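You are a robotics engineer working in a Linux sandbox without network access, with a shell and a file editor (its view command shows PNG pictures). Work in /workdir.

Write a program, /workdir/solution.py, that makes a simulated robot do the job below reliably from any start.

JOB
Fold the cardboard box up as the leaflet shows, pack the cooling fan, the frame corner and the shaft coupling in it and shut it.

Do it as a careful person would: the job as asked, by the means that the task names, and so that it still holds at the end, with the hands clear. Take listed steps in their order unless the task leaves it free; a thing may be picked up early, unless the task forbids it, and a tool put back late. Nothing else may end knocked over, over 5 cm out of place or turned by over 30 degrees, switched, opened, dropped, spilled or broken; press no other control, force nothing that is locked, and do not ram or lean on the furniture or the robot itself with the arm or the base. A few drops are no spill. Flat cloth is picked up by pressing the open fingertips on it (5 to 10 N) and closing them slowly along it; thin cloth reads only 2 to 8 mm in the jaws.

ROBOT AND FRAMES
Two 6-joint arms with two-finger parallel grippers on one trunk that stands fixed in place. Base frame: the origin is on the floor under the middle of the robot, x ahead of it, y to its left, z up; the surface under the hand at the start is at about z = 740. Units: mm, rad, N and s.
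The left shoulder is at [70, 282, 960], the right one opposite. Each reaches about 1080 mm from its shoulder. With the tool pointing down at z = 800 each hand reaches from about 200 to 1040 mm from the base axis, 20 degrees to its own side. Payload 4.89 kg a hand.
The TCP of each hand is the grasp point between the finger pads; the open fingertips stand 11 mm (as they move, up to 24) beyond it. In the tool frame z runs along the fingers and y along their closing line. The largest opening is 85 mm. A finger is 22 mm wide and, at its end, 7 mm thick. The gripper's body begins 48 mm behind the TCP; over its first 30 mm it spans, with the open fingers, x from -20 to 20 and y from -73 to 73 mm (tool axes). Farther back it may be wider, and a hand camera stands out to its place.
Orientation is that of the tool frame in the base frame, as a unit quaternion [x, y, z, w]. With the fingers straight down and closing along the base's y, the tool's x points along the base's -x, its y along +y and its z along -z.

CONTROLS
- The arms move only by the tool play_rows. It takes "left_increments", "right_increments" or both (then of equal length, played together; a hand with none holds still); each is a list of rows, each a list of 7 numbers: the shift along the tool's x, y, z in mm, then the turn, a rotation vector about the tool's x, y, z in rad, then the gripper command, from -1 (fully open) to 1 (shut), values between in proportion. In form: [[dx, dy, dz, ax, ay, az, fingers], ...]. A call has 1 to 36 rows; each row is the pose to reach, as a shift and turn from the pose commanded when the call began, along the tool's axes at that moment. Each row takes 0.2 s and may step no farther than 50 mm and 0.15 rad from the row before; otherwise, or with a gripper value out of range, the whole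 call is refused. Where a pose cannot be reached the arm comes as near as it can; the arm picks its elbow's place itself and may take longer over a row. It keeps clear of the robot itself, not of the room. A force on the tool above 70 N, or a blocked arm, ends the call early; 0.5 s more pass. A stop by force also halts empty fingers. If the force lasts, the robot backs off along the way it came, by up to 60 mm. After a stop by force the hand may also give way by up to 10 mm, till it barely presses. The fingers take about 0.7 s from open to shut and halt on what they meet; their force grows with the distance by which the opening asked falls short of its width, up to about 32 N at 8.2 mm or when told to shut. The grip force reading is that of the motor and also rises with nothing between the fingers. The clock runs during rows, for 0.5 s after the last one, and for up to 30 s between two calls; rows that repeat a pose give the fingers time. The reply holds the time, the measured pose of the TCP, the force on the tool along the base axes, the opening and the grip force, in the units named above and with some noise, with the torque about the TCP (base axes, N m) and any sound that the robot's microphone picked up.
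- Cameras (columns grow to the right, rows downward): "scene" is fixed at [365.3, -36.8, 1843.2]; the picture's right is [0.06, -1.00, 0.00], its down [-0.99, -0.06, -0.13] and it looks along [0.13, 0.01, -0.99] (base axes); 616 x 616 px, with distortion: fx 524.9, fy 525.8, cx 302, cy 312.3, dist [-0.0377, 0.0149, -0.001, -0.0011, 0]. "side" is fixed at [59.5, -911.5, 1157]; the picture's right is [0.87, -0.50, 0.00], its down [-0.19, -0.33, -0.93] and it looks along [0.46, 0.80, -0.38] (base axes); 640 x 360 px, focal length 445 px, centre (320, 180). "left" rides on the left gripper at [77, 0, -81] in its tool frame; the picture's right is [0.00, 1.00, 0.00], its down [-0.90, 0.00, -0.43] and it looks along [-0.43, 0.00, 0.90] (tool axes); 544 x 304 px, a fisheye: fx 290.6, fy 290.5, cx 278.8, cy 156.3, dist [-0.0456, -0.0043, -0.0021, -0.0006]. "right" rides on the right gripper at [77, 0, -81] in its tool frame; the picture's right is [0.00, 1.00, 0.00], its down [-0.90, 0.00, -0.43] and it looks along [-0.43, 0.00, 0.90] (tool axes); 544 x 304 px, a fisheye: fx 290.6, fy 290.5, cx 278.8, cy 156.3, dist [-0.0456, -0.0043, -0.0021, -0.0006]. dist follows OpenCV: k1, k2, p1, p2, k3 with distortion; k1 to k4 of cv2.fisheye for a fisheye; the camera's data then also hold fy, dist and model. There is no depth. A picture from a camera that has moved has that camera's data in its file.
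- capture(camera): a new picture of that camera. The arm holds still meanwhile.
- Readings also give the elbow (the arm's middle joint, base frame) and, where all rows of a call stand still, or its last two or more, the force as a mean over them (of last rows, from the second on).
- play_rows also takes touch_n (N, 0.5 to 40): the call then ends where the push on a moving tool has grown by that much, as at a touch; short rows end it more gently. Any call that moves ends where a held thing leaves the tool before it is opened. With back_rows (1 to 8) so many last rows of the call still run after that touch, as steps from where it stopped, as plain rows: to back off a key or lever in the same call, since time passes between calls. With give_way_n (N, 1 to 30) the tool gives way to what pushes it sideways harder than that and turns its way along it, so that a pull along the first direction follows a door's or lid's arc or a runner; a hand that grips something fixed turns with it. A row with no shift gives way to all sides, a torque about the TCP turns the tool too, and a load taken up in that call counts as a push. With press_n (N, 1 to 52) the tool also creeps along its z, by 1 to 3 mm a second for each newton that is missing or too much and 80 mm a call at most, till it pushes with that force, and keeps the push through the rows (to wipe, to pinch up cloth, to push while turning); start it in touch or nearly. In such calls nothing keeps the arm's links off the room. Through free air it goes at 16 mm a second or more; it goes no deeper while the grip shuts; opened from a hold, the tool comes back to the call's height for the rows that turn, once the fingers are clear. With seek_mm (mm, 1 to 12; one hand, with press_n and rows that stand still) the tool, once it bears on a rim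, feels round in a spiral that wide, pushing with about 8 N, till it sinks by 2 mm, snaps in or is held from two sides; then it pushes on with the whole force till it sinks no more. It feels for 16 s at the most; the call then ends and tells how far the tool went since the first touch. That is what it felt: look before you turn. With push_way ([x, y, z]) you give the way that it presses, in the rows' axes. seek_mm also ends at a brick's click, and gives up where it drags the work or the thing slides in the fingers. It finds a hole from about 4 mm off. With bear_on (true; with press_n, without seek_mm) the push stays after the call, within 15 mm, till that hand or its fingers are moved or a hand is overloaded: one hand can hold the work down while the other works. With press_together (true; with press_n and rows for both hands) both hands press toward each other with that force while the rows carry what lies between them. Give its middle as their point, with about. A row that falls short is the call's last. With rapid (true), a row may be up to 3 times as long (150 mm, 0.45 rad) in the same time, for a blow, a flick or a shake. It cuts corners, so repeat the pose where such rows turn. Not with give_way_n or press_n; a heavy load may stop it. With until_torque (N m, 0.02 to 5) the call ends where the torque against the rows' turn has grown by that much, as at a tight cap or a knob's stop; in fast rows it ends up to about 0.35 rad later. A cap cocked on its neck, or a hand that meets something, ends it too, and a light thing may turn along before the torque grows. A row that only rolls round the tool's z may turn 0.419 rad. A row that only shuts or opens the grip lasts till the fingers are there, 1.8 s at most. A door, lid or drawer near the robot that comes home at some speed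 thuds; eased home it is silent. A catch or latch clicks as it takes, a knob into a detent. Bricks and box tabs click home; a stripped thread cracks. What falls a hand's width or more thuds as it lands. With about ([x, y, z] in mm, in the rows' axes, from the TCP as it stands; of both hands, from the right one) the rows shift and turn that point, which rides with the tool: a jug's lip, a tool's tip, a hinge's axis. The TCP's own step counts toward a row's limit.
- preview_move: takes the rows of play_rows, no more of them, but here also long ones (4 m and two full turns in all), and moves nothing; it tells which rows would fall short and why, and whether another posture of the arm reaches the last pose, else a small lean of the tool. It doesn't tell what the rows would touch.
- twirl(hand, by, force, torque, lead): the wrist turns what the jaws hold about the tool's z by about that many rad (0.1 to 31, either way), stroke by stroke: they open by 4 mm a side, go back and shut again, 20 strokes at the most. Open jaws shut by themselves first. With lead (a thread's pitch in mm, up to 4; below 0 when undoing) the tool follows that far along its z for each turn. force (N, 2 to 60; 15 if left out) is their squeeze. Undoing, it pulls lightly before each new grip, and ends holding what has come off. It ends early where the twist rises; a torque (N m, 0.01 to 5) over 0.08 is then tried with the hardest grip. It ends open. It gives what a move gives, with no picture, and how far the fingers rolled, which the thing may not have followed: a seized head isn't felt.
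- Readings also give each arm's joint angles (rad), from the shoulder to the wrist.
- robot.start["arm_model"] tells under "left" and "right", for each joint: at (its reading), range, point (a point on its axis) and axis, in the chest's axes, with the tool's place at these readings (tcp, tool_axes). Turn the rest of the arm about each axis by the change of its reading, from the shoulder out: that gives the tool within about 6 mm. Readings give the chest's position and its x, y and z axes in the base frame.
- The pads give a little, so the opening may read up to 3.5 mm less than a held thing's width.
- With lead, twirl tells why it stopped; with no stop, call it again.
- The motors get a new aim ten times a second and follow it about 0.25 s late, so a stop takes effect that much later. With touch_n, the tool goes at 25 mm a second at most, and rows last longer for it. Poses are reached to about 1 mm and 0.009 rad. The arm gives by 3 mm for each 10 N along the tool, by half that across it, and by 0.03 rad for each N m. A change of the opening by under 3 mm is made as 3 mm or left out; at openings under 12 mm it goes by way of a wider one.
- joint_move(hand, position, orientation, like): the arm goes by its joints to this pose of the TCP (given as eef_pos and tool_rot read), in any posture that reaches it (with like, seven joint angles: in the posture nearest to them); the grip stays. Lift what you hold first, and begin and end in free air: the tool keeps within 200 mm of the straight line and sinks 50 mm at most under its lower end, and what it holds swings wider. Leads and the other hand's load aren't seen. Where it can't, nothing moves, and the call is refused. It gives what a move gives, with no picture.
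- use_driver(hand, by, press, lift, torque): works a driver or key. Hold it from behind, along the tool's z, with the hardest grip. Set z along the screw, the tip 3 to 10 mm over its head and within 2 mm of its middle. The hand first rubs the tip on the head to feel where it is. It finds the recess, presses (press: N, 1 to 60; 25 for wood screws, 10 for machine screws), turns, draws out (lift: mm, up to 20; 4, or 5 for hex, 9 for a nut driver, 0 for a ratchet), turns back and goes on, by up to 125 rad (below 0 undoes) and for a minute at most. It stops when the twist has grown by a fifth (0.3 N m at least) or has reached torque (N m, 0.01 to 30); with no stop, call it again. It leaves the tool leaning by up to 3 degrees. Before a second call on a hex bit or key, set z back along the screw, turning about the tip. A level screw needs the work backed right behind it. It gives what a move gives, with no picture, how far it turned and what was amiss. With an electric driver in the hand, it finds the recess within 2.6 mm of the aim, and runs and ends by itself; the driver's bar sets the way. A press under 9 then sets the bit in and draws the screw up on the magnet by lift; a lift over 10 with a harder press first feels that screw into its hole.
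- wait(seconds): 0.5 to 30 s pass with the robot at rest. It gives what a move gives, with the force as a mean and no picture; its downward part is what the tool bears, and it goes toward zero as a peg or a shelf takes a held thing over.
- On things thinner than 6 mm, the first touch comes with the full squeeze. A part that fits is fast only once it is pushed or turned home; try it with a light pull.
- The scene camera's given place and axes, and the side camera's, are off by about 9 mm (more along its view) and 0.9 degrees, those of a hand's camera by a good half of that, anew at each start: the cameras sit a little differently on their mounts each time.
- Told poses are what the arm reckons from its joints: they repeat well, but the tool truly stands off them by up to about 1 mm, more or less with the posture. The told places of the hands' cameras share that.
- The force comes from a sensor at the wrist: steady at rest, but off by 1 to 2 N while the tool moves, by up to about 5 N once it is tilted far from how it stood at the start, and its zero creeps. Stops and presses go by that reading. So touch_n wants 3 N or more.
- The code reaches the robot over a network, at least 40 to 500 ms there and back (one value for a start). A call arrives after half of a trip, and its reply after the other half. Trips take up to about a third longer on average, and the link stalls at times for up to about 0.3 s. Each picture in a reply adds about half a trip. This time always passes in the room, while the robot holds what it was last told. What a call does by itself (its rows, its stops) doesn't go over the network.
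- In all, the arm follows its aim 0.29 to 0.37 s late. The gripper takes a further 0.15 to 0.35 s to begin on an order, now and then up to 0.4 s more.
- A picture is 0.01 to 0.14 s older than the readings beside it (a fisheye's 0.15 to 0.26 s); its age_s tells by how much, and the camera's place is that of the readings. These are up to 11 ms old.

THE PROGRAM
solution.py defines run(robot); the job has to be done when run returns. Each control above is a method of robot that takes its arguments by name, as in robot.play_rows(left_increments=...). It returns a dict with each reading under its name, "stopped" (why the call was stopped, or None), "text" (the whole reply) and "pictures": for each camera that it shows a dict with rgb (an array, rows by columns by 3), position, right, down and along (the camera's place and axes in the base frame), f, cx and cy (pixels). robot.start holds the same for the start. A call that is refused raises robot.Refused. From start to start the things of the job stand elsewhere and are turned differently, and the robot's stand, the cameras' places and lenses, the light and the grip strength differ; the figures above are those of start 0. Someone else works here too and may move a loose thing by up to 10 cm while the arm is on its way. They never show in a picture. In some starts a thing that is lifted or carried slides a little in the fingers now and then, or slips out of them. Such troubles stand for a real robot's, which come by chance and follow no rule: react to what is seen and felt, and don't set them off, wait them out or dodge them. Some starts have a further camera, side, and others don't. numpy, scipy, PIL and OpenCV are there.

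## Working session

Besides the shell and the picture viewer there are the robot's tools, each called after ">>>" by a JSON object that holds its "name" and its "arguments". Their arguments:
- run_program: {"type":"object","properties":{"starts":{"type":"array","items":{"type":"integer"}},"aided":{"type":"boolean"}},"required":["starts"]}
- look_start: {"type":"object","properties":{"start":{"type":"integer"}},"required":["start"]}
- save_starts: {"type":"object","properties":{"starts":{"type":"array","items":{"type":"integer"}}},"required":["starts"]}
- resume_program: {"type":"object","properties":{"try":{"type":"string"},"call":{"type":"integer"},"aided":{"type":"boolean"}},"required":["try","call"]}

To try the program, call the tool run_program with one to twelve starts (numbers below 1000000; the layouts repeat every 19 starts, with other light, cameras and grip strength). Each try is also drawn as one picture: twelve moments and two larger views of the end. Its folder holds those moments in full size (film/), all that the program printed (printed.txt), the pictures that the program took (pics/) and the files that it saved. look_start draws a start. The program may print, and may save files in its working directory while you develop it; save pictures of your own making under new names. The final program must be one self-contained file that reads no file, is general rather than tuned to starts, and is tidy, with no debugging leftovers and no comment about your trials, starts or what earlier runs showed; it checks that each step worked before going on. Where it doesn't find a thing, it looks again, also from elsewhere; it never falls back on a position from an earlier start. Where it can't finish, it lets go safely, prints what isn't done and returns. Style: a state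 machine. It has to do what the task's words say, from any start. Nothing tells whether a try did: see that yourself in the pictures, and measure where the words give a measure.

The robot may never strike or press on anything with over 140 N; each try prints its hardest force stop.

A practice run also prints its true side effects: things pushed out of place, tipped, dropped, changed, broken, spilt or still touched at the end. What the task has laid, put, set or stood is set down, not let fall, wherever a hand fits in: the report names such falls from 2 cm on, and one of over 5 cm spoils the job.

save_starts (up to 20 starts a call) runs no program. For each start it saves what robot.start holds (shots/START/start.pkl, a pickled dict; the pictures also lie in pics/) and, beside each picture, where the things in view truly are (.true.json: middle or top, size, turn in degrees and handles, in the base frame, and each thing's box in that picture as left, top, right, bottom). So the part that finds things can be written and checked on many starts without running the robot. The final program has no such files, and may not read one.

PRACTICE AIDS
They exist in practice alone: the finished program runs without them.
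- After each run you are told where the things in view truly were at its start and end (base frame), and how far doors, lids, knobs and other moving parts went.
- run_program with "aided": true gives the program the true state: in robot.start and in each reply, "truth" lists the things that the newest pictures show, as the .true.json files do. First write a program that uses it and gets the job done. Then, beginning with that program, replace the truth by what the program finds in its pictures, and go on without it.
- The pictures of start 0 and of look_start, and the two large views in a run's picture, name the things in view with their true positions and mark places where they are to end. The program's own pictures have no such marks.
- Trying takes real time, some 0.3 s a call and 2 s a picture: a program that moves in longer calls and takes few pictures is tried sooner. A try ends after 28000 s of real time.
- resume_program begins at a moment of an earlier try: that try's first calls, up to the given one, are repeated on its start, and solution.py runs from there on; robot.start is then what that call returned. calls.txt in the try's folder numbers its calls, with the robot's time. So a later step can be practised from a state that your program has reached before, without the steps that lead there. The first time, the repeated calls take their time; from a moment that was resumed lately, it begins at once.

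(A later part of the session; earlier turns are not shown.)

```bash
cd /workdir && wc -l src/*.py && cat src/p4.py
```

```text
  133 src/p1.py
  409 src/p2.py
  366 src/p3.py
  713 src/p4.py
 1621 total
# ---------------------------------------------------------------------------------------------
# Where to lay the box for a step

class Planner:
    """Finds places for the box that leave room for the fingers and keep the wrists in reach."""

    WANTED = 8

    def __init__(self, arms, site):
        self.arms, self.site = arms, site

    def body_margin(self, shape, poses):
        outline = np.vstack(panel_outlines({**shape, "floor": 0, "back": 0}))[::2, :2]
        middle = np.array([(-60.0, 60), (-60, -60), (-50, -250)])
        return np.minimum(self.site.least(self.site.room, poses, outline) - 5,
                          self.site.least(self.site.footing, poses, middle))

    def work_margin(self, task, poses):
        site = self.site
        margins = [site.least(site.room, poses, outline_points(zone, 12)[0]) for zone in task.zones]
        margins += [site.least(site.footing, poses, probe[None]) - 12 for probe in task.probes]
        margins += [self.arms.slack(hand, to, poses) for hand, path in key_poses(task).items() for to in path]
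        return np.min(margins, 0)

    def will_do(self, state, pose, margin):
        task = TASKS[state]
        return self.work_margin(task, [pose])[0] >= margin and self.arms.can_reach(pose, key_poses(task))

    def best_place(self, state, shape, pose, margin):
        """The place that suits this step and as many of the next ones as may be, or None."""
        turns = (-20, -10, 0, 10, 20) if shape else (pose[2],)
        grid = np.meshgrid(np.arange(320, 700, 10), pose[1] + np.arange(-200, 301, 10), turns)
        poses = np.stack(grid, -1).reshape(-1, 3)
        score = -0.1 * np.linalg.norm(poses[:, :2] - pose[:2], axis=1) - 3 * abs(poses[:, 2]) * bool(shape)
        later, least = dict(shape), None
        for step, task in TASKS.items():
            if step.value < state.value:
                continue
            room = np.minimum(self.body_margin(later, poses), self.work_margin(task, poses))
            later.update(task.result)
            if least is None:
                least, suits = room, room >= self.WANTED
                score += 200 * np.minimum(room, self.WANTED + margin)
            elif shape:
                suits &= room >= self.WANTED
                least = np.where(suits, np.minimum(least, room), least)
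                score += 100 * suits
        score += 2 * np.minimum(least, 25)
        lowest = min(0, self.body_margin(shape, [pose])[0] - 3)
        refused = []
        for k in np.argsort(-score)[:1500]:
            if any(np.abs(poses[k] - other).max() < 15 for other in refused):
                continue
            if self.body_margin(shape, np.linspace(pose, poses[k], 16)[1:]).min() < lowest:
                continue
            if self.arms.can_reach(poses[k], key_poses(TASKS[state])):
                return poses[k]
            refused.append(poses[k])
            if len(refused) >= 12:
                break
        return None


# ---------------------------------------------------------------------------------------------
# The job

class Job:
    """The state machine.  Each state does one step, checks it and names the next state."""

    ATTEMPTS, VIEW_HEIGHT, CARRY_HEIGHT = 5, 235, 80

    def __init__(self, robot):
        self.robot, self.arms = robot, Arms(robot)
        self.cameras = {name: Camera(name) for name in ("scene", *HANDS)}
        self.site = Site()
        self.planner = Planner(self.arms, self.site)
        self.state, self.failures = State.SURVEY, Counter()
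        self.pose, self.shape, self.left_limit = None, {}, np.inf
        self.held, self.carried = None, None
        self.board, self.contents = None, None
        self.places, self.dropped, self.packed = {}, set(), []
        self.steps = {
            State.SURVEY: self.survey,
            State.FAR_SIDE: lambda: self.fold_panel(FAR_SIDE),
            State.NEAR_SIDE: lambda: self.fold_panel(NEAR_SIDE),
            State.BACK_EARS: lambda: self.fold_ears("right", "back"),
            State.FRONT_EARS: lambda: self.fold_ears("left", "front"),
            State.FRONT_WALL: self.raise_front_wall,
            State.INNER_WALL: self.lock_inner_wall,
            State.BACK_WALL: self.fold_back_wall,
            State.FAR_WING: lambda: self.fold_panel(FAR_WING),
            State.FLAP: lambda: self.fold_panel(FLAP),
            State.NEAR_WING: lambda: self.fold_panel(NEAR_WING),
            State.STAND: self.stand_box,
            State.PACK: self.pack_part,
            State.SHUT: self.shut_lid,
        }

    def run(self):
        while self.state is not State.DONE:
            try:
                self.state = self.steps[self.state]()
            except (Trouble, self.robot.Refused) as trouble:
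                print(f"{self.state.name}: {trouble}")
                self.failures[self.state, len(self.packed)] += 1
                self.recover()
                if self.setbacks() >= self.ATTEMPTS:
                    left = [step.name for step in self.steps if step.value >= self.state.value]
                    print("Not done:", ", ".join(left))
                    return
        print("The box is folded, packed and shut.")

    def next_state(self):
        return State(self.state.value + 1)

    def setbacks(self):
        return self.failures[self.state, len(self.packed)]

    def recover(self):
        """Lets go of everything, draws both hands back and finds the box again."""
        for action in (self.put_down, self.withdraw, self.release, self.look):
            try:
                if self.pose is not None:
                    action()
            except (Trouble, self.robot.Refused) as trouble:
                print(f"While letting go: {trouble}")

    def free_hands(self):
        busy = self.held.hand if self.held else "left" if self.carried else None
        return [hand for hand in HANDS if hand != busy]

    def withdraw(self):
        paths = {}
        for hand in self.free_hands():
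            self.arms.sync(hand)
            tip, axes, width, _ = self.arms.now(hand)
            opening = min(85, self.arms.width(hand) + 16) if width == 0 and self.arms.width(hand) > 1.5 else width
            behind_lid = self.state is State.SHUT and hand == "right" and tip[2] < 150
            back = np.array([0, -330, 130]) if behind_lid else tip - axes[:, 2] * 20 + ZZ * 30
            clear = (*back[:2], max(back[2], 240 if behind_lid else 130))
            paths[hand] = [To(width=opening), REST, To(back, rows=4), To(clear)]
        self.arms.play(paths, exact=False)

    # -- Looking ------------------------------------------------------------------------------

    def capture(self, name):
        return View(self.cameras[name], self.robot.capture(camera=name)["pictures"][name])

    def set_pose(self, pose):
        self.pose = self.arms.frame = np.array(pose, float)

    def view_pose(self, hand, roll=0):
        """From where a hand's camera sees its half of the box."""
        on_lid_half = self.state.value >= State.BACK_WALL.value
        y = {"left": (120, 90), "right": (-190, -255)}[hand][on_lid_half]
        axes = turn(ZZ, roll) @ DOWN
        tip = np.array([0, y, self.VIEW_HEIGHT + 45 * (self.shape.get("lid", 0) > 15)]) + axes[:, 0] * 40
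        tip += turn(ZZ, -self.pose[2]) @ XX * max(0, 375 - placed(self.pose, tip)[0])
        return To(tip, axes, 85)

    def headroom(self):
        return max(110, 25 + np.vstack(panel_outlines(self.shape))[:, 2].max())

    def rise(self, hand):
        """Straight up from where a hand is, to above the box."""
        tip = self.arms.now(hand).tip
        return To((*tip[:2], max(tip[2], self.headroom())))

    def go_to_views(self, hands):
        paths = {}
        for hand in hands:
            here, there = self.arms.now(hand), self.view_pose(hand)
            if np.linalg.norm(here.tip - there.tip) > 25 or np.trace(here.axes.T @ there.axes) < 2.9:
                paths[hand] = [self.rise(hand), there]
        if paths:
            self.arms.travel(paths)

    def go_over_table(self, hand, spot, height, axes=DOWN):
        """Takes an empty hand to a spot of the base frame."""
        arms = self.arms
        arms.frame = np.zeros(3)
        try:
            arms.travel({hand: [self.rise(hand), To((spot[0], min(spot[1], self.left_limit), height), axes, 85)]})
        finally:
            arms.frame = self.pose

    def likely_shapes(self):
        """The shape the box is expected in, and those it may have taken by itself."""
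        if self.state is State.SHUT and self.shape.get("lid"):
            return [self.shape, {**self.shape, **AJAR}, {**self.shape, **HALF_SHUT}]
        if State.BACK_WALL.value < self.state.value < State.PACK.value and not self.held:
            return [self.shape, rocked(self.shape)]
        return [self.shape]

    def look(self, **creases):
        """Finds the box with the free hands' cameras and gives its creases' angles.  The creases
        named are searched for, each within the angles given."""
        for attempt in range(4):
            hands = self.free_hands()
            self.go_to_views(hands)
            views = [self.capture(hand) for hand in hands]
            shape, fit = self.shape, self.fit_box(views, self.shape, self.pose, creases)
            for other in self.likely_shapes():
                if fit.quality < 0.75:
                    rival = self.fit_box(views, other, search_box(views, other, self.pose, 140, 30), creases)
                    if rival.quality > fit.quality:
                        shape, fit = other, rival
            if fit.quality >= 0.5:
                far = np.linalg.norm(fit.pose[:2] - self.pose[:2]) > 45
                self.set_pose(fit.pose)
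                self.shape = {**shape, **{name: fit.shape[name] for name in creases}}
                if not far:
                    return fit.shape
            elif self.held:
                self.release()
            elif attempt:
                self.set_pose(search_box([self.capture("scene")], self.shape, self.pose, 200, 30))
        raise Trouble("the box can't be made out")

    @staticmethod
    def fit_box(views, shape, pose, creases):
        shape = dict(shape)
        for name, (low, high) in creases.items():
            shape[name] = scan_crease(views, shape, pose, name, range(low, high + 1, 5))
        return BoxFit(views, shape, pose)

    def survey(self):
        """Finds the flat blank, calibrates the hands' cameras on it and maps the table."""
        arms = self.arms
        self.pose, arms.frame = None, np.zeros(3)
        back = 90 * bool(self.setbacks())
        tips = {hand: arms.now(hand).tip for hand in HANDS}
        arms.travel({hand: [To((*tip[:2], max(tip[2], 300)), width=85), To((max(tip[0] - back, 380), tip[1], 310))]
                     for hand, tip in tips.items()})
        scene = self.capture("scene")
        self.set_pose(search_box([scene], {}, np.array([480, -100, 0.0]), 400, 180))
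        if abs(self.pose[2]) > 70:
            self.pose = None
            raise Trouble("no blank is seen lying with its front to the left")
        views = []
        for roll in (55, -55, 0):
            poses = {hand: self.view_pose(hand, roll * SIDE[hand]) for hand in HANDS}
            arms.travel({hand: [to._replace(tip=to.tip + ZZ * 60 * (not views)), to] for hand, to in poses.items()})
            views += [self.capture(hand) for hand in HANDS]
        cameras = [self.cameras[hand] for hand in HANDS]
        for camera in cameras:
            camera.fix = np.zeros(6)
        fit = BoxFit(views, {}, search_box(views[-2:], {}, self.pose, 140, 15), cameras, (14, 8, 4, 3))
        if min(fit.qualities) < 0.7:
            raise Trouble("the views of the blank disagree")
        self.set_pose(fit.pose)
        for view in views:
            view.camera.tint = view.white
            self.site.add(view)
        self.left_limit = self.pose[1] + 500
        self.site.add_blank(self.pose)
        self.site.update()
        self.board = find_board([scene, *views[::2]], {}, self.pose).at
        return self.next_state()

    # -- Holding and shifting the box -----------------------------------------------------------

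    def release(self):
        if self.held:
            hold, self.held = self.held, None
            self.arms.sync(hold.hand)
            tip = self.arms.now(hold.hand).tip
            offset = tip - hold.at(tip[2]).tip
            path = [To(hold.at(tip[2] + rise).tip + offset, rows=2) for rise in (12, 26, 40, 55, 70, 115)]
            self.arms.travel({hold.hand: path})

    def prepare(self):
        """Lays the box where the state's step can be done, pins it there and looks once more."""
        task, arms = TASKS[self.state], self.arms
        self.make_room()
        hold = task.hold
        if hold is None:
            self.release()
            self.look()
        elif not self.held or self.held[:3] != hold[:3]:
            self.release()
            self.go_to_views([OTHER[hold.hand]])
            arms.travel({hold.hand: [self.rise(hold.hand), hold.at(self.headroom() + 10), hold.at(90), hold.at(72)]})
            self.held = hold
            if "back" in self.shape:
                self.shape = rocked(self.shape)
            arms.lower(hold.hand, hold.at(55), hold.at(35), hold.at(16))
            if not -1 < arms.feel(hold.hand, hold.at(-6)).tip[2] < 12:
                raise Trouble("the holding hand is not on the card")
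            arms.press(hold.hand, hold.force, bear_on=True)
            self.look()
            if not self.held or np.linalg.norm(arms.now(hold.hand).tip[:2] - (0, hold.y)) > 14:
                raise Trouble("the box has been moved")
        elif self.held != hold:
            arms.press(hold.hand, hold.force, bear_on=True)
            self.held = hold
            self.look()
        return task

    def make_room(self):
        margin = 6 * self.setbacks()
        turned = self.shape and abs(self.pose[2]) > 22
        if not turned and self.planner.will_do(self.state, self.pose, margin):
            return
        self.release()
        for _ in range(3):
            self.look()
            place = self.planner.best_place(self.state, self.shape, self.pose, margin)
            if place is None:
                raise Trouble("there is no room for this step")
            if np.abs(place - self.pose).max() < 4:
                return
            (self.carry_box if self.shape else self.drag_blank)(place)
            self.look()
            if np.abs(place - self.pose).max() < 4 or self.planner.will_do(self.state, self.pose, 0):
                return

    def slide_path(self, to, place):
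        """The path of a hand that keeps a pose on the box while that slides to a place."""
        back, origin = turn(ZZ, -self.pose[2]), (*self.pose[:2], TABLE_Z)
        return [To(back @ (placed(pose, to.tip) - origin), back @ turn(ZZ, pose[2]) @ to.axes)
< truncated lines 328-430 >
...e, sx in (("far", 1), ("near", -1)):
            name = f"{side} {end} ear"
            if self.shape[name] > 75:
                continue
            start = max(self.shape[name], -30)
            arms.travel({hand: [ear_pose(sx, sy, start, 45, 100), ear_pose(sx, sy, start, 45, 68)]})
            arms.lower(hand, ear_pose(sx, sy, start, 45))
            arms.grip(hand, 1.2, 7, name)
            arms.move(hand, *[ear_pose(sx, sy, a) for a in np.linspace(start, 158, 26)[1:]], To(rows=5))
            arms.check_grip(hand, 1.2, 7, name)
            self.shape[name] = TASKS[self.state].result[name]
            arms.move(hand, *[ear_pose(sx, sy, a) for a in np.linspace(158, 90, 11)[1:]],
                      To(width=25), REST, ear_pose(sx, sy, 90, 25, 95)._replace(rows=2))
        self.look()
        return self.next_state()

    def raise_front_wall(self):
        """Lifts the front wall by the inner wall that hangs on it, and leads that over the ears."""
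        task = self.prepare()
        self.get_under(INNER_WALL, False, force=13, radius=64)

        def at(y, z, tilt=0):
            return INNER_WALL.pad(y - INNER_WALL.crease, z, tilt)

        self.arms.move("left", at(194, 11, 20), at(191, 22, 20), at(184, 35, 20), REST, at(170, 50, 20),
                       at(151, 69, 14), at(130, 85, 7), at(107, 95), at(82, 98), REST,
                       at(62, 94), at(48, 82), at(42, 68), To(rows=5),
                       at(48, 82), at(62, 94), at(82, 102), at(105, 108), at(120, 125), To((0, 110, 170)))
        self.shape.update(task.result)
        self.look(front=(0, 90))
        if self.shape["front"] < 25:
            self.shape.update(front=0, rim=0, inner=0)
            raise Trouble("the front wall has not come up")
        return self.next_state()

    def roll_inner_wall(self):
        """The inner finger rolls the inner wall over the ears and down to the floor, while the outer
        one backs the front wall.  The tip follows the arc of the wall's edge: sliding would curl it."""
        arms, hand = self.arms, "left"
        if self.shape["inner"] < 30:
            over = [peg_pose(150, 140, 20, 60), peg_pose(148, 82, 20, 60, 3), peg_pose(120, 85, 20, 60),
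                    peg_pose(92, 85, 20, 60), peg_pose(68, 78, 20, 60), REST, peg_pose(52, 78, 22, 62),
                    peg_pose(37, 74, 24, 62), REST]
        else:
            over = [peg_pose(100, 150, 35, 70), peg_pose(90, 78, 35, 70, 3), peg_pose(29, 84, 35, 70, 6), REST]
        arms.travel({hand: over[:1]})
        self.shape.update(SPRUNG)
        arc = ((33, 60, 22, 58), (35, 46, 18, 54), (40, 33, 13, 47), (46, 23, 8, 40), (52, 15, 3, 34))
        arms.move(hand, *over[1:], *[peg_pose(*place, 4) for place in arc], REST)
        sweep = ((57, 29), (62, 24), (67, 19), (71, 13), (74, 13))
        arms.move(hand, *[peg_pose(y, 12, 0, width, 3) for y, width in sweep], peg_pose(74, 12, 0, 24, 2), REST)

    def lock_inner_wall(self):
        """Sweeps the inner wall's tabs along the floor to their slots and drags them down into
        these, where they are heard to click.  Then presses the rim square."""
        arms, hand = self.arms, "left"
        task = self.prepare()
        if arms.clicks < TABS:
            self.roll_inner_wall()
            for force in (17, 20, 23):
                for push, height, rows in ((force, 14, 8), (14, 2, 10)):
                    arms.press(hand, push, [To((*arms.now(hand).tip[:2], height), rows=rows), REST], way=YY)
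                if arms.clicks >= TABS:
                    break
            arms.move(hand, peg_pose(68, 6, 0, 24, 3), REST, To((0, EAR_Y, 100)))
        if arms.clicks < TABS:
            self.check_front_wall()
        for x, force in ((0, 26), (53, 33), (-53, 33)):
            arms.travel({hand: [To((x, 77, 95), DOWN, 0), To((x, 77, 72))]})
            arms.feel(hand, To((x, 77, 50)))
            arms.press(hand, force, [To(rows=10)])
            arms.move(hand, To((x, 77, 90), rows=3))
            if arms.clicks >= TABS:
                self.check_front_wall()
                return self.next_state()
        raise Trouble("the tabs have not gone home")

    def check_front_wall(self):
        self.shape.update(TASKS[State.INNER_WALL].result)
        self.look(front=(35, 90))
        if self.shape["front"] < 78:
            self.arms.clicks = 0
            self.shape.update(SPRUNG)
            raise Trouble("the inner wall has sprung out again")

    def fold_back_wall(self):
        """Tips the box on to its back wall, which the table folds square, and stands it up again."""
        arms, hand = self.arms, "right"
        task = self.prepare()
        self.go_over_table("left", (450, self.pose[1] + 380), self.VIEW_HEIGHT)
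        self.grip_wall(hand, TIPPING_GRIP, 4)
        arc = [tipped(TIPPING_GRIP, angle) for angle in np.linspace(0, 90, 21)]
        arms.move(hand, *arc[1:], To(rows=15), *arc[-2::-1], REST)
        self.shape.update(task.result)
        self.let_go_of_wall(hand)
        arms.travel({hand: [To((60, -20, self.VIEW_HEIGHT), DOWN), self.view_pose(hand)]})
        self.look(back=(0, 90))
        if self.shape["back"] < 20:
            raise Trouble("the back wall has not come up")
        return self.next_state()

    def stand_box(self):
        """Puts the box, which has been lying on its lid, back on its floor."""
        self.release()
        self.look()
        if "floor" in self.shape:
            self.carry_box(self.pose)
            self.look()
        if "floor" in self.shape:
            raise Trouble("the box does not stand on its floor")
        self.contents = self.look_inside()
        return self.next_state()

    # -- Packing --------------------------------------------------------------------------------

    def next_part(self):
        return PARTS[len(self.packed)]

    def later_places(self):
        return [self.places[part] for part in PARTS[len(self.packed) + 1:] if part in self.places]

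    def may_have_fallen_at(self, at):
        was_bare = self.site.least(self.site.room, [(*at, 0)], np.zeros((1, 2)))[0] > -5
        return ((was_bare or np.linalg.norm(at - self.board) < 150)
                and all(np.linalg.norm(at - other) > 28 for other in self.later_places()))

    def sight(self, view, part, centre, reach):
        finder = PartFinder(view, view.shown(self.shape, self.pose), centre, reach)
        return finder.stray(part, self.may_have_fallen_at) if part in self.dropped else finder.find(part)

    def view_table(self, at, height):
        """A slanting view of a spot of the table (base frame) by the left hand's camera."""
        x = max(at[0] - 0.3 * height, 340)
        aside = np.sqrt(max((0.3 * height + 77) ** 2 - (at[0] - x + 77) ** 2, 0))
        self.go_over_table("left", (x, at[1] - 0.8 * aside), height)
        return self.capture("left")

    def sight_closely(self, part, at):
        """A fallen part is looked at from straight above, as its height is not known."""
        if part not in self.dropped:
            return self.sight(self.view_table(at, 155), part, at, 60)
        self.go_over_table("left", (at[0] + 30, at[1]), 125, lean(XX, 25) @ DOWN)
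        return self.sight(self.capture("left"), part, at, 60)

    def find_part(self, part):
        """Looks over the board, or the spot where the part was lost, and then from round about it."""
        for k, offset in enumerate(((0, 0), (-90, 0), (130, 0), (0, 150), (0, -150), (0, 0))):
            if k == 5:
                views = [self.view_table(placed(self.pose, (0, y)), 290) for y in (220, 420)]
                self.board = find_board([*views, self.capture("scene")], self.shape, self.pose).at
            home = self.places[part] if part in self.dropped else self.board
            view = self.view_table(home + offset, 230)
            for other in PARTS[len(self.packed) + 1:]:
                seen = self.sight(view, other, self.board, 230)
                if seen.score > 0.3:
                    self.places[other] = seen.at
            seen = self.sight(view, part, home, 230 + 60 * self.setbacks())
            for _ in range(2):
                if seen.score > 0.28:
                    hint, seen = seen, self.sight_closely(part, seen.at)
                    if seen.score > part.sure and np.linalg.norm(seen.at - hint.at) < 25:
                        self.places[part] = seen.at
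                        return seen
        raise Trouble(f"the {part.name} is not found")

    def grip_turn(self, part, seen):
        """The roll at which the open fingers stand farthest from the other things."""
        others = np.vstack([placed(self.pose, outline_points(rect(-85, 85, -70, 70), 15)[0]), *self.later_places()])
        rolls = np.arange(-60, 61, 15) if part.name == COUPLING.name else wrap(seen.turn + np.array([0, 90]), 180)

        def worth(roll):
            fingers = placed((*seen.at, roll), [(0, 45), (0, -45)])
            return min(70, np.linalg.norm(fingers[:, None] - others, axis=2).min()) - 0.15 * abs(roll)

        return max(rolls, key=worth)

    def pick(self, part):
        arms, hand = self.arms, "left"
        seen = self.find_part(part)
        part = part._replace(**FALLEN) if part in self.dropped else part
        arms.frame = np.r_[seen.at, self.grip_turn(part, seen)]
        try:
            arms.travel({hand: [To((0, 0, 125), DOWN, part.size + 26), To((0, 0, 90))]})
            arms.lower(hand, To((0, 0, 16)))
            level = arms.feel(hand, To((0, 0, -7))).tip[2] + part.level
            arms.move(hand, To((0, 0, level + 2.5)), To((0, 0, level + 1), width=part.size + 8), REST)
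            arms.move(hand, To((0, 0, level), width=0), REST, REST)
            arms.check_grip(hand, *part.held, part.name)
            self.carried = part
            arms.move(hand, To((0, 0, 30), rows=3), To((0, 0, self.CARRY_HEIGHT + part.level)), carrying=True)
            arms.check_grip(hand, *part.held, part.name)
        finally:
            arms.frame = self.pose

    def set_down(self, at):
        """Lowers the carried part at a spot till it stands, and lets go."""
        arms, hand, part = self.arms, "left", self.carried
        if not arms.move(hand, To((*at, 15 + part.level)), touch_n=5, carrying=True):
            arms.feel(hand, To((*at, -12)), carrying=True)
        arms.check_grip(hand, *part.held, part.name)
        tip = arms.now(hand).tip
        if tip[2] > 19 + part.level:
            raise Trouble(f"something is in the way of the {part.name}")
        opening = arms.width(hand) + 14
        rise = finger_length(0) - finger_length(opening)
        arms.move(hand, To(tip + ZZ * (0.5 + rise), width=opening), REST, REST)
        self.carried = None
        arms.move(hand, To((*at, 50), rows=3), To((*at, 110)))

    def put_down(self):
        """Sets a part that is still in the hand back where it was taken from, or notes where it fell."""
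        if self.carried:
            arms, part, height = self.arms, self.next_part(), self.CARRY_HEIGHT + self.carried.level
            arms.frame = np.r_[self.places[part], 0]
            try:
                arms.sync("left")
                arms.move("left", REST)
                if arms.width("left") > 2:
                    arms.move("left", To((*arms.now("left").tip[:2], height)), To((0, 0, height)), carrying=True)
                    self.set_down((0, 0))
            finally:
                if self.carried:
                    self.dropped.add(part)
                    self.places[part] = arms.measured("left")[0][:2]
                arms.frame, self.carried = self.pose, None

    def look_inside(self):
        return Contents(self.view_table(self.pose, 170), self.pose)

    def box_has_gained(self):
        contents = self.look_inside()
        gained = contents.gained(self.contents)
        self.contents = contents if gained else self.contents
        return gained

    def pack_part(self):
        arms, hand, part = self.arms, "left", self.next_part()
        if not (self.setbacks() and self.box_has_gained()):
            slot = self.contents.free_slot(part)
            self.pick(part)
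            for _ in range(3):
                arms.move(hand, To((*slot, self.CARRY_HEIGHT + self.carried.level), DOWN), REST, carrying=True, step=25)
                self.look()
                if np.linalg.norm(arms.now(hand).tip[:2] - slot) < 4:
                    break
            arms.check_grip(hand, *self.carried.held, part.name)
            self.set_down(slot)
            if not self.box_has_gained():
                raise Trouble(f"the {part.name} is not seen in the box")
        self.packed.append(part)
        return self.state if len(self.packed) < len(PARTS) else self.next_state()

    # -- Shutting -------------------------------------------------------------------------------

    def shut_lid(self):
        """The right hand brings the lid over while the left one first backs the box and then
        steers the flap in behind the front wall."""
        arms = self.arms
        task = self.prepare()
        back, lid, flap = self.shape["back"] - 3, self.shape.get("lid", 0), self.shape["flap"]
        arms.travel({"left": [front_pose(110, 110), front_pose(95, 70)],
                     "right": [To((0, -335, 240), lean(-YY, 30) @ DOWN, 0), To((0, -345, 160), lean(-YY, 60) @ DOWN),
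                               To((0, -310, 70), lean(-YY, 75) @ DOWN)]})
        arms.play({"left": [front_pose(90, 48, 2), front_pose(83.5, 48, 2)],
                   "right": [push_pose(back, lid, 22), push_pose(back, lid, 10), REST]})
        upright = [push_pose(back + k * (90 - back), max(lid, 15 * k)) for k in (0.1, 0.25, 0.4, 0.55, 0.75, 1)]
        arms.move("right", *upright, push_pose(90, max(lid, 28)), push_pose(90, max(lid, 40)), REST,
                  cup_pose(42, rows=4), REST, cup_pose(50), cup_pose(58), REST)
        self.shape.update(AJAR)
        arms.move("left", front_pose(115, 55), front_pose(125, 185), flap_pose(44, flap),
                  *[flap_pose(a, flap, 2) for a in (49, 54, 58)], REST)
        for stretch in ([(59, 65), (60, 78), (61, 90)], [(62, 100), (63, 110), (65, 118)],
                        [(69, 123), (73, 124), (77, 122)]):
            arms.play({"left": [flap_pose(a, f, 2) for a, f in stretch] + [REST],
                       "right": [cup_pose(a, rows=2) for a, _ in stretch] + [REST]})
        arms.play({"left": [To(rows=2), front_pose(78, 72, 6), front_pose(95, 80), REST],
                   "right": [cup_pose(83, rows=3), cup_pose(86, rows=5), REST]})
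        arms.move("right", cup_pose(91, rows=2), REST)
        if arms.force("right")[2] > 12:
            raise Trouble("the lid is jammed")
        arms.move("right", cup_pose(91, 15, 3), REST)
        self.shape.update(task.result)
        seen = self.look()
        if seen["lid"] + seen["back"] < 172:
            raise Trouble("the lid is not shut")
        return self.next_state()


def run(robot):
    Job(robot).run()
```

```bash
cd /workdir && cat src/p3.py
```

```text
# ---------------------------------------------------------------------------------------------
# Moving the arms

# A waypoint in the box frame: the middle between the fingertips, the tool's axes, the opening and
# the least number of rows to get there.  What is left out stays as it is.
To = namedtuple("To", "tip axes width rows", defaults=(None, None, None, 1))
REST = To(rows=3)
DOWN = np.diag([-1.0, 1.0, -1.0])
CROSS = {"left": turn(ZZ, -90) @ DOWN, "right": turn(ZZ, 90) @ DOWN}


def lean(way, deg):
    """The turn that tilts a tool so that its body moves towards a level way."""
    return turn(np.cross(ZZ, way), deg)


def finger_length(width):
    """How far the fingertips stand beyond the TCP: they swing on links as they close."""
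    link, spread = 57.4, 36.8
    return 11 + np.sqrt(link**2 - (spread - (85 - width) / 2) ** 2) - np.sqrt(link**2 - spread**2)


class Arms:
    """Plays fingertip paths that are given in a frame lying on the table."""

    HAND, LINK, OFFSET, STRETCH, ROLL = 262, 100, 134, 815, 173

    def __init__(self, robot):
        self.robot, self.reading = robot, robot.start
        self.frame = np.zeros(3)
        self.clicks = 0
        self.aims = {hand: (*self.measured(hand), float(np.clip(self.width(hand), 0, 85))) for hand in HANDS}
        chest, model = robot.start["chest position"], robot.start["arm_model"]
        self.bases = {hand: np.add(chest, model[hand]["point"][0]) for hand in HANDS}

    def measured(self, hand):
        return (np.array(self.reading[hand + "_eef_pos"], float),
                Rotation.from_quat(self.reading[hand + "_tool_rot"]).as_matrix())

    def sync(self, hand):
        self.aims[hand] = (*self.measured(hand), self.aims[hand][2])

    def in_frame(self, position, axes, width):
        back = turn(ZZ, -self.frame[2])
        tip = position + axes[:, 2] * finger_length(width) - (*self.frame[:2], TABLE_Z)
        return To(back @ tip, back @ axes, width)

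    def now(self, hand):
        return self.in_frame(*self.measured(hand), self.aims[hand][2])

    def width(self, hand):
        return self.reading[hand + "_width"]

    def force(self, hand):
        return turn(ZZ, -self.frame[2]) @ self.reading[hand + "_contact_force"]

    def poses(self, hand, path, step, angle_step=0.13):
        """The TCP's poses in the base frame, row by row."""
        rows = []
        tip, axes, width, _ = self.in_frame(*self.aims[hand])
        for to in path:
            shift = np.zeros(3) if to.tip is None else np.subtract(to.tip, tip)
            swing = np.zeros(3) if to.axes is None else Rotation.from_matrix(axes.T @ to.axes).as_rotvec()
            opening = width if to.width is None else to.width
            n = int(max(to.rows, np.ceil(np.linalg.norm(shift) / step), np.ceil(np.linalg.norm(swing) / angle_step)))
            for k in np.arange(1, n + 1) / n:
                R = turn(ZZ, self.frame[2]) @ axes @ Rotation.from_rotvec(swing * k).as_matrix()
                reach = finger_length(width + (opening - width) * k)
                rows.append((placed(self.frame, tip + shift * k) - R[:, 2] * reach, R, opening))
            tip, axes, width = tip + shift, axes @ Rotation.from_rotvec(swing).as_matrix(), opening
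        return rows

    def padded(self, paths, *steps):
        poses = {hand: self.poses(hand, path, *steps) for hand, path in paths.items()}
        n = max(map(len, poses.values()))
        return {hand: rows + rows[-1:] * (n - len(rows)) for hand, rows in poses.items()}, n

    def increments(self, poses, rows=slice(None)):
        arguments = {}
        for hand in poses:
            start, axes, _ = self.aims[hand]
            arguments[hand + "_increments"] = [
                np.r_[axes.T @ (p - start), Rotation.from_matrix(axes.T @ R).as_rotvec(), 1 - w / 42.5].tolist()
                for p, R, w in poses[hand][rows]]
        return arguments

    def play(self, paths, step=33, exact=True, carrying=False, **options):
        """Plays {hand: path}.  Tells whether a touch ended it; any other stop is trouble."""
        poses, n = self.padded(paths, step)
        done = 0
        while done < n:
            self.reading = self.robot.play_rows(**self.increments(poses, slice(done, done + 36)), **options)
            text, stopped = self.reading["text"], self.reading["stopped"]
            self.clicks += sum(line.count("click") for line in text.splitlines() if line.startswith("heard"))
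            row = re.search(r"stopped in row (\d+)", text)
            played = int(row[1]) if row else min(36, n - done)
            short = max(map(float, re.findall(r"short by ([\d.]+) mm", text)), default=None)
            for hand in poses:
                self.aims[hand] = poses[hand][done + played - 1]
                if stopped or short is not None or "press_n" in options:
                    self.sync(hand)
            if exact and short is not None and short > 3:
                raise Trouble("a pose is out of reach")
            if stopped and "as much as was asked" in text:
                return True
            if stopped and (carrying or "held thing left" not in text):
                raise Trouble(stopped)
            done += max(played - 1, 1) if stopped else played
            if short is not None and done < n:
                raise Trouble("the way is out of reach")
        return False

    def move(self, hand, *path, **options):
        return self.play({hand: path}, **options)

    def travel(self, paths):
        """A quick move through free air, which ends at rest."""
        for hand in paths:
            self.sync(hand)
        self.play({hand: [*path, To(rows=2)] for hand, path in paths.items()}, step=42, exact=False)
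        for hand in paths:
            self.sync(hand)

    def lower(self, hand, *path, **options):
        """A move that has to meet nothing."""
        if self.move(hand, *path, touch_n=5, **options):
            raise Trouble(f"something is in the way of the {hand} hand")

    def feel(self, hand, to, **options):
        """Goes on gently till the hand touches; gives the pose there."""
        if not self.move(hand, to, touch_n=3.5, step=2, **options):
            raise Trouble(f"the {hand} hand felt nothing")
        return self.now(hand)

    def press(self, hand, force, path=(To(rows=6),), way=-ZZ, **options):
        self.sync(hand)
        push_way = (self.now(hand).axes.T @ way).tolist()
        self.move(hand, *path, press_n=force, push_way=push_way, **options)

    def grip(self, hand, low, high, what):
        self.move(hand, To(width=0), REST, To(rows=2))
        self.check_grip(hand, low, high, what)

    def check_grip(self, hand, low, high, what):
        if not low <= self.width(hand) <= high:
            raise Trouble(f"the {what} is not in the {hand} hand")

    def slack(self, hand, to, frames):
        """For each place of the frame, about how many mm a pose lies within the arm's limits: its
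        stretch, the range of its last joint and its distance from both arms' bases."""
        frames = np.asarray(frames, float)
        turns = Rotation.from_euler("z", frames[:, 2:], degrees=True)
        x, z = turns.apply(to.axes[:, 0].copy()), turns.apply(to.axes[:, 2].copy())
        wrist = placed(frames.T, np.tile(to.tip, (len(frames), 1))) - self.HAND * z
        own, other = wrist - self.bases[hand], wrist - self.bases[OTHER[hand]]
        radius = np.hypot(own[:, 0], own[:, 1]).clip(self.OFFSET)
        heading = np.arctan2(own[:, 1], own[:, 0]) + SIDE[hand] * np.arcsin(self.OFFSET / radius)
        across = np.c_[-np.sin(heading), np.cos(heading), 0 * heading]
        link = np.cross(z, across)
        link /= np.linalg.norm(link, axis=1, keepdims=True).clip(1e-6)
        forearm_end = own + SIDE[hand] * self.OFFSET * across - self.LINK * link
        usual = np.degrees(np.arctan2(-to.axes[1, 0], -to.axes[0, 0]))
        roll = np.degrees(np.arctan2((np.cross(link, x) * z).sum(1), -(link * x).sum(1)))
        return np.min([self.STRETCH - np.linalg.norm(forearm_end, axis=1),
                       3 * (self.ROLL - abs(usual + wrap(roll - usual))),
                       wrist[:, 0] - 170, radius - 270, np.hypot(other[:, 0], other[:, 1]) - 262], 0)

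    def can_reach(self, frame, paths):
        """Asks the robot whether it could play these paths on a box lying at another place."""
        here, self.frame = self.frame, np.asarray(frame, float)
        arguments = self.increments(self.padded(paths, np.inf, np.inf)[0])
        self.frame = here
        try:
            return "fall short" not in self.robot.preview_move(**arguments)["text"]
        except self.robot.Refused:
            return False


# ---------------------------------------------------------------------------------------------
# How each crease is worked

class Hold(namedtuple("Hold", "hand y tilt force")):
    """Shut fingertips pinning the card to the table, leaning away from the other hand."""

    def at(self, height):
        """So high above the spot; a spot on the lid rises in an arc about the back wall's crease."""
        y = self.y
        if y < -FLOOR_Y:
            y = -FLOOR_Y - np.sqrt(max((y + FLOOR_Y) ** 2 - height**2, 0))
        return To(np.array([0, y, height]), lean(YY * SIDE[self.hand], self.tilt) @ DOWN, 0)


class Fold:
    """A flat panel that one finger's pad first lifts by its edge, and then bends past its aim."""

    WIDTH, RAISED = 30, 25

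    def __init__(self, name, hand, axes, offset, lift, radius, bend, dwell, rest, strokes=1):
        _, self.way, self.crease, outline = PANELS[name]
        self.length = (outline @ self.way).max() - self.crease
        self.name, self.hand, self.axes, self.offset = name, hand, axes, offset
        self.lift, self.radius, self.bend, self.dwell, self.rest = lift, radius, bend, dwell, rest
        self.strokes = strokes

    def pad(self, out, up, tilt=0, rows=1):
        """The outer finger's tip so far out from the crease and up from the table."""
        R = lean(self.way, tilt)
        tip = self.way * (self.crease + out) + self.offset + ZZ * up - R @ self.way * self.WIDTH / 2
        return To(tip, R @ self.axes, self.WIDTH, rows)

    def pad_of(self, pose):
        across = pose.axes[:, 1]
        tip = pose.tip + across * np.sign(across @ self.way) * self.WIDTH / 2
        return tip @ self.way - self.crease, tip[2]

    def pushing(self, angle):
        """The pad behind the panel as that stands at an angle."""
        (c, s), length = cs(angle), self.length
        if angle > 90:
            return self.pad(self.radius * c + 1.5 * s, 1.5 + self.radius * s - 1.5 * c)
        inward = np.interp(angle, [30, 60, 90], [3, 6, 0])
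        under = np.interp(angle, [30, 60, 90], [7, 11, length - self.radius])
        return self.pad((length - inward) * c + 1.5 * s, 1.5 + length * s - under,
                        np.interp(angle, [30, 90], [20, 0]))

    def key_poses(self):
        return [self.pad(self.length + 8, 100, 8), self.pad(self.length + 9, 2, 20),
                self.pushing(40), self.pushing(90), self.pushing(self.bend)]

    def probe(self):
        return (self.way * (self.crease + self.length + 10) + self.offset)[:2]


def ear_pose(sx, sy, angle, width=0, height=41):
    """Fingers astride the ear at the corner (sx, sy), as that stands at an angle."""
    c, s = cs(angle)
    return To((sx * (FLOOR_X - 45 * s), sy * (EAR_Y + 45 * c), height), turn(ZZ, sx * sy * (angle - 90)) @ DOWN, width)


def ear_key_poses(sy):
    return [ear_pose(1, sy, -30, 45), ear_pose(1, sy, 70), ear_pose(1, sy, 158), ear_pose(1, sy, 90),
            ear_pose(-1, sy, 90), ear_pose(-1, sy, -30, 45), ear_pose(-1, sy, 70), ear_pose(-1, sy, 158)]


def peg_pose(y, z, tilt, width, rows=1):
    """Open fingers over the front wall, given by the tip of the inner one."""
    R = lean(YY, tilt)
    return To(np.array([0, y, z]) + R @ YY * width / 2, R @ DOWN, width, rows)


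def on_lid(back, lid, along, inward):
    """(Y, z) of a point that is so far along the lid and off its inner face."""
    (cb, sb), (c, s) = cs(back), cs(back + lid)
    return (-FLOOR_Y - WALL * cb - along * c + inward * s, 1.5 + WALL * sb + along * s + inward * c)


def tipped(to, angle):
    """Where a hand that holds a wall goes as the floor is tipped up about its back edge."""
    R, hinge = turn(XX, angle), np.array([0, -FLOOR_Y, CARD / 2])
    return To(hinge + R @ (to.tip - hinge), R @ to.axes)


def push_pose(back, lid, gap=0):
    """Shut fingertips of the right hand behind the lid: near its edge while it lies low, so that
    the hand's body clears both it and the table."""
    tilt = np.interp(back + lid, [37, 65, 105, 180], [75, 60, 50, 25])
    along = np.interp(back + lid, [30, 50, 70], [122, 105, 60])
    y, z = on_lid(back, lid, along, -1.5 - gap - 7 * abs(cs(tilt + back + lid - 90)[0]))
    return To((0, y, max(z, 47)), lean(-YY, tilt) @ DOWN, 0)


def cup_pose(lid, gap=0, rows=1):
    """The right hand with one fingertip behind the back wall and the other on the lid."""
    upper, lower = np.array(on_lid(90, lid, 55, -1.5 - gap)), np.array([-83.0 - gap, 38])
    dy, dz = upper - lower
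    return To((0, *(upper + lower) / 2), lean(-YY, np.degrees(np.arctan2(dz, dy))) @ DOWN, np.hypot(dy, dz), rows)


def front_pose(y, z, rows=1):
    """The left hand's open fingers, side by side, with their inner edges at (Y, z)."""
    c, s = cs(28)
    return To((0, y + 11 * c, z - 11 * s), lean(YY, 28) @ CROSS["left"], 60, rows)


def flap_pose(lid, flap, rows=1):
    """The left hand's fingers behind the lid's flap."""
    c, s = cs(flap)
    return front_pose(*on_lid(90, lid, LID + 20 * c + 1.5 * s, 20 * s - 1.5 * c), rows)


FAR_SIDE = Fold("far side", "right", CROSS["right"], -20 * YY, 32, 44, 174, 6, (75, 110), 2)
NEAR_SIDE = Fold("near side", "left", CROSS["left"], 20 * YY, 32, 44, 174, 6, (75, 110), 2)
INNER_WALL = Fold("inner", "left", DOWN, 0 * XX, 50, 44, 90, 0, None)
FAR_WING = Fold("far wing", "right", CROSS["right"], -232 * YY, 36, 38, 176, 10, (88, 112))
NEAR_WING = Fold("near wing", "right", CROSS["right"], -232 * YY, 36, 38, 176, 10, (72, 112))
FLAP = Fold("flap", "right", DOWN, 35 * XX, 35, 37, 105, 2, (40, 80))


class State(Enum):
    SURVEY = auto()
    FAR_SIDE = auto()
    NEAR_SIDE = auto()
    BACK_EARS = auto()
    FRONT_EARS = auto()
    FRONT_WALL = auto()
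    INNER_WALL = auto()
    BACK_WALL = auto()
    FAR_WING = auto()
    FLAP = auto()
    NEAR_WING = auto()
    STAND = auto()
    PACK = auto()
    SHUT = auto()
    DONE = auto()


# What a step needs of the box's place (bare zones, table under probes, poses within reach), how
# the box is held meanwhile, and the creases' angles after it.
Task = namedtuple("Task", "hold zones probes poses result")


def fold_task(fold, hold, zone, result):
    return Task(hold, [zone], [fold.probe()], {fold.hand: fold.key_poses()}, result)


TABS = 2
SPRUNG = {"front": 50, "rim": 55, "inner": 55}
AJAR = {"back": 49, "lid": 43, "flap": 56}
HALF_SHUT = {"back": 85, "lid": 78, "flap": 95}
ON_LID = Hold("left", -170, 20, 45)
FRONT_TASK = Task(Hold("right", -45, 35, 40), [rect(-35, 35, 130, 250)], [INNER_WALL.probe()],
                  {"left": [INNER_WALL.pad(64, 2, 20), peg_pose(120, 85, 20, 60), peg_pose(52, 18, 0, 32)]},
                  {"front": 47, "rim": 27, "inner": 6})
FAR_GRIP = To(np.array([98, 0, 37]), CROSS["right"])
FRONT_GRIP = To(np.array([0, EAR_Y, 35]), DOWN)
TIPPING_GRIP = To(np.array([FLOOR_X, 25, 35]), lean(YY, 30) @ CROSS["right"])
TIPPING_POSES = {"left": [To(np.array([30, 370, 235]), DOWN)],
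                 "right": [tipped(TIPPING_GRIP, a) for a in (0, 30, 60, 90)]}
LID_ZONES = [rect(-100, 138, -300, -140), rect(-75, 75, -420, -300), rect(-60, 60, 80, 125)]
SHUT_POSES = {"left": [front_pose(83.5, 48)] * 3 + [front_pose(125, 185), flap_pose(44, 55), flap_pose(77, 122)],
              "right": [To((0, -340, 160), lean(-YY, 60) @ DOWN, 0), push_pose(27, 0, 22),
                        push_pose(90, 15), cup_pose(42), cup_pose(58), cup_pose(77)]}
TASKS = {
    State.FAR_SIDE: fold_task(FAR_SIDE, Hold("left", 50, 35, 45), rect(140, 210, -75, 35),
                              {"far side": 88, "far front ear": -38, "far back ear": -38}),
    State.NEAR_SIDE: fold_task(NEAR_SIDE, Hold("right", -50, 35, 45), rect(-205, -140, -10, 50),
                               {"near side": 88, "near front ear": -38, "near back ear": -38}),
    State.BACK_EARS: Task(Hold("left", 50, 35, 20), [rect(-145, 145, -150, -60)], [],
                          {"right": ear_key_poses(-1)}, {"far back ear": 86, "near back ear": 86}),
    State.FRONT_EARS: Task(Hold("right", -45, 35, 20), [rect(-145, 145, 60, 150)], [],
                           {"left": ear_key_poses(1)}, {"far front ear": 86, "near front ear": 86}),
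    State.FRONT_WALL: FRONT_TASK,
    State.INNER_WALL: FRONT_TASK._replace(result={"front": 90, "rim": 90, "inner": 90, "far side": 89, "near side": 89,
                                                  "far front ear": 90, "near front ear": 90}),
    State.BACK_WALL: Task(None, [rect(100, 140, 0, 70)], [], TIPPING_POSES, {"back": 33}),
    State.FAR_WING: fold_task(FAR_WING, ON_LID, rect(130, 198, -285, -180), {"far wing": 97}),
    State.FLAP: fold_task(FLAP, ON_LID, rect(10, 60, -390, -330), {"flap": 55}),
    State.NEAR_WING: fold_task(NEAR_WING, ON_LID, rect(-195, -130, -260, -205), {"near wing": 97}),
    State.SHUT: Task(None, LID_ZONES, [], SHUT_POSES, {"back": 88, "lid": 91, "flap": 89}),
}


def key_poses(task):
    return {**task.poses, **({task.hold.hand: [task.hold.at(110), task.hold.at(5)]} if task.hold else {})}
```

```bash
cd /workdir && sed -n 320,435p src/p4.py
```

```text
        back, origin = turn(ZZ, -self.pose[2]), (*self.pose[:2], TABLE_Z)
        return [To(back @ (placed(pose, to.tip) - origin), back @ turn(ZZ, pose[2]) @ to.axes)
                for pose in np.linspace(self.pose, place, 13)[1:]]

    def drag_blank(self, place):
        """Slides the flat blank under the open fingertips, which creep a little on the card."""
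        arms = self.arms
        arms.travel({"right": [To((0, -45, 110), DOWN, 85), To((0, -45, 45))]})
        arms.lower("right", To((0, -45, 12)))
        arms.feel("right", To((0, -45, -6)))
        arms.press("right", 15)
        arms.press("right", 15, self.slide_path(arms.now("right"), place + 0.15 * (place - self.pose)))
        self.set_pose(place)

    def grip_wall(self, hand, to, thickness):
        arms = self.arms
        above = to.tip + ZZ * (self.headroom() + 10 - to.tip[2])
        arms.travel({hand: [self.rise(hand), To(above, to.axes, 40), To(to.tip + ZZ * 33)]})
        arms.lower(hand, to)
        arms.grip(hand, thickness - 2.5, thickness + 4, "wall")

    def let_go_of_wall(self, hand):
        self.arms.move(hand, To(width=35), REST, To((*self.arms.now(hand).tip[:2], 110)))

    def carry_box(self, place):
        """Takes the box by a wall, lowers it on to its floor if need be and slides it to a place."""
        arms, tilt = self.arms, self.shape.get("floor", 0)
        locked = self.state.value > State.INNER_WALL.value

        def slack(choice):
            hand, grip, _ = choice
            return min(*arms.slack(hand, tipped(grip, tilt), [self.pose]), *arms.slack(hand, grip, [self.pose, place]))

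        choices = [("left", FRONT_GRIP, 10), ("right", TIPPING_GRIP, 4)] if locked else [("right", FAR_GRIP, 4)]
        hand, grip, thickness = max(choices, key=slack)
        other = OTHER[hand]
        y = max(place[1] * SIDE[other], self.pose[1] * SIDE[other]) + (400 if locked else 300)
        self.go_over_table(other, (450, y * SIDE[other]), self.VIEW_HEIGHT)
        self.grip_wall(hand, tipped(grip, tilt), thickness)
        if tilt:
            arms.move(hand, *[tipped(grip, angle) for angle in np.linspace(tilt, 0, 9)[1:]], exact=False)
            self.shape = rocked(self.shape)
        arms.move(hand, *self.slide_path(grip, place), REST, exact=False)
        self.set_pose(place)
        self.let_go_of_wall(hand)

    # -- Folding --------------------------------------------------------------------------------

    def press_edge(self, fold, table, force):
        """Presses the pad against a flat panel's edge.  Tells whether the edge stands up to the push;
        if not, it has given way by rising."""
        arms, path = self.arms, [fold.pad(fold.length + 4, table, 8), REST]
        for _ in range(4):
            arms.press(fold.hand, force, path, way=-fold.way)
            push, path = arms.force(fold.hand) @ fold.way, [To(rows=2)]
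            beyond = fold.pad_of(arms.now(fold.hand))[0] + 0.17 * push - fold.length
            if beyond <= -6 or (beyond < 6 and push > 0.5 * force):
                return beyond > -6
        raise Trouble(f"the edge of the {fold.name} panel is not felt")

    def get_under(self, fold, lifted, force=16, radius=None):
        """Brings the pad under a panel's edge.  A panel that lies flat is first lifted by the
        friction of the pad pressed against that edge, so that its crease keeps a gap open."""
        arms, hand, length = self.arms, fold.hand, fold.length
        arms.travel({hand: [fold.pad(length + 7, 110, 8), fold.pad(length + 7, 48, 8)]})
        arms.lower(hand, fold.pad(length + 7, 8, 8))
        table = fold.pad_of(arms.feel(hand, fold.pad(length + 7, -7, 8)))[1]
        if not lifted:
            if self.press_edge(fold, table, force):
                (out, up), push = fold.pad_of(arms.now(hand)), arms.force(hand) @ fold.way
                out, r = out - 0.17 * (force - push), (radius or length) - 0.33 * force
                arms.move(hand, *[fold.pad(out - r + r * cs(a)[0], up + r * cs(a)[1], 8)
                                  for a in np.linspace(0, fold.lift, 8)[1:]])
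            out, up = fold.pad_of(arms.now(hand))
            arms.move(hand, fold.pad(out + 0.33 * force + 6, up + 1, 8), fold.pad(length + 8, 2 + 0.6 * up, 14))
        arms.move(hand, fold.pad(length + 8, table + 6, 20), fold.pad(length + 8, table + 2.5, 20), REST,
                  fold.pad(length - 3, table + 2, 20, rows=2))

    def fold_panel(self, fold):
        task = self.prepare()
        self.get_under(fold, self.shape.get(fold.name, 0) >= fold.RAISED)
        up = [fold.pushing(a) for a in (15, 22, 30, 40, 50, 60, 70, 80, 90)]
        over = [fold.pushing(a) for a in np.linspace(90, fold.bend, 7)[1:]]
        back = [fold.pushing(a) for a in np.linspace(fold.bend, 90, 5)[1:]]
        again = [*back[:2], *over[3:], To(rows=fold.dwell)] * (fold.strokes - 1)
        self.arms.move(fold.hand, *up, REST, *over, To(rows=fold.dwell), *again, *back,
                       fold.pad(15, fold.radius + 2), fold.pad(15, 90))
        before, self.shape = self.shape, {**self.shape, **task.result}
        try:
            self.look(**{fold.name: (0, 120)})
        except Trouble:
            self.shape = before
            raise
        angle = self.shape[fold.name]
        if not fold.rest[0] <= angle <= fold.rest[1]:
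            if angle < 60:
                self.shape = before if angle < fold.RAISED else {**before, fold.name: angle}
            raise Trouble(f"the {fold.name} panel stands at {angle:.0f} degrees")
        return self.next_state()

    def fold_ears(self, hand, end):
        """Takes each ear by its faces and bends it well past square, as it springs back."""
        arms, sy = self.arms, SIDE[hand]
        self.prepare()
        for side, sx in (("far", 1), ("near", -1)):
            name = f"{side} {end} ear"
            if self.shape[name] > 75:
                continue
            start = max(self.shape[name], -30)
            arms.travel({hand: [ear_pose(sx, sy, start, 45, 100), ear_pose(sx, sy, start, 45, 68)]})
            arms.lower(hand, ear_pose(sx, sy, start, 45))
            arms.grip(hand, 1.2, 7, name)
            arms.move(hand, *[ear_pose(sx, sy, a) for a in np.linspace(start, 158, 26)[1:]], To(rows=5))
            arms.check_grip(hand, 1.2, 7, name)
            self.shape[name] = TASKS[self.state].result[name]
            arms.move(hand, *[ear_pose(sx, sy, a) for a in np.linspace(158, 90, 11)[1:]],
```

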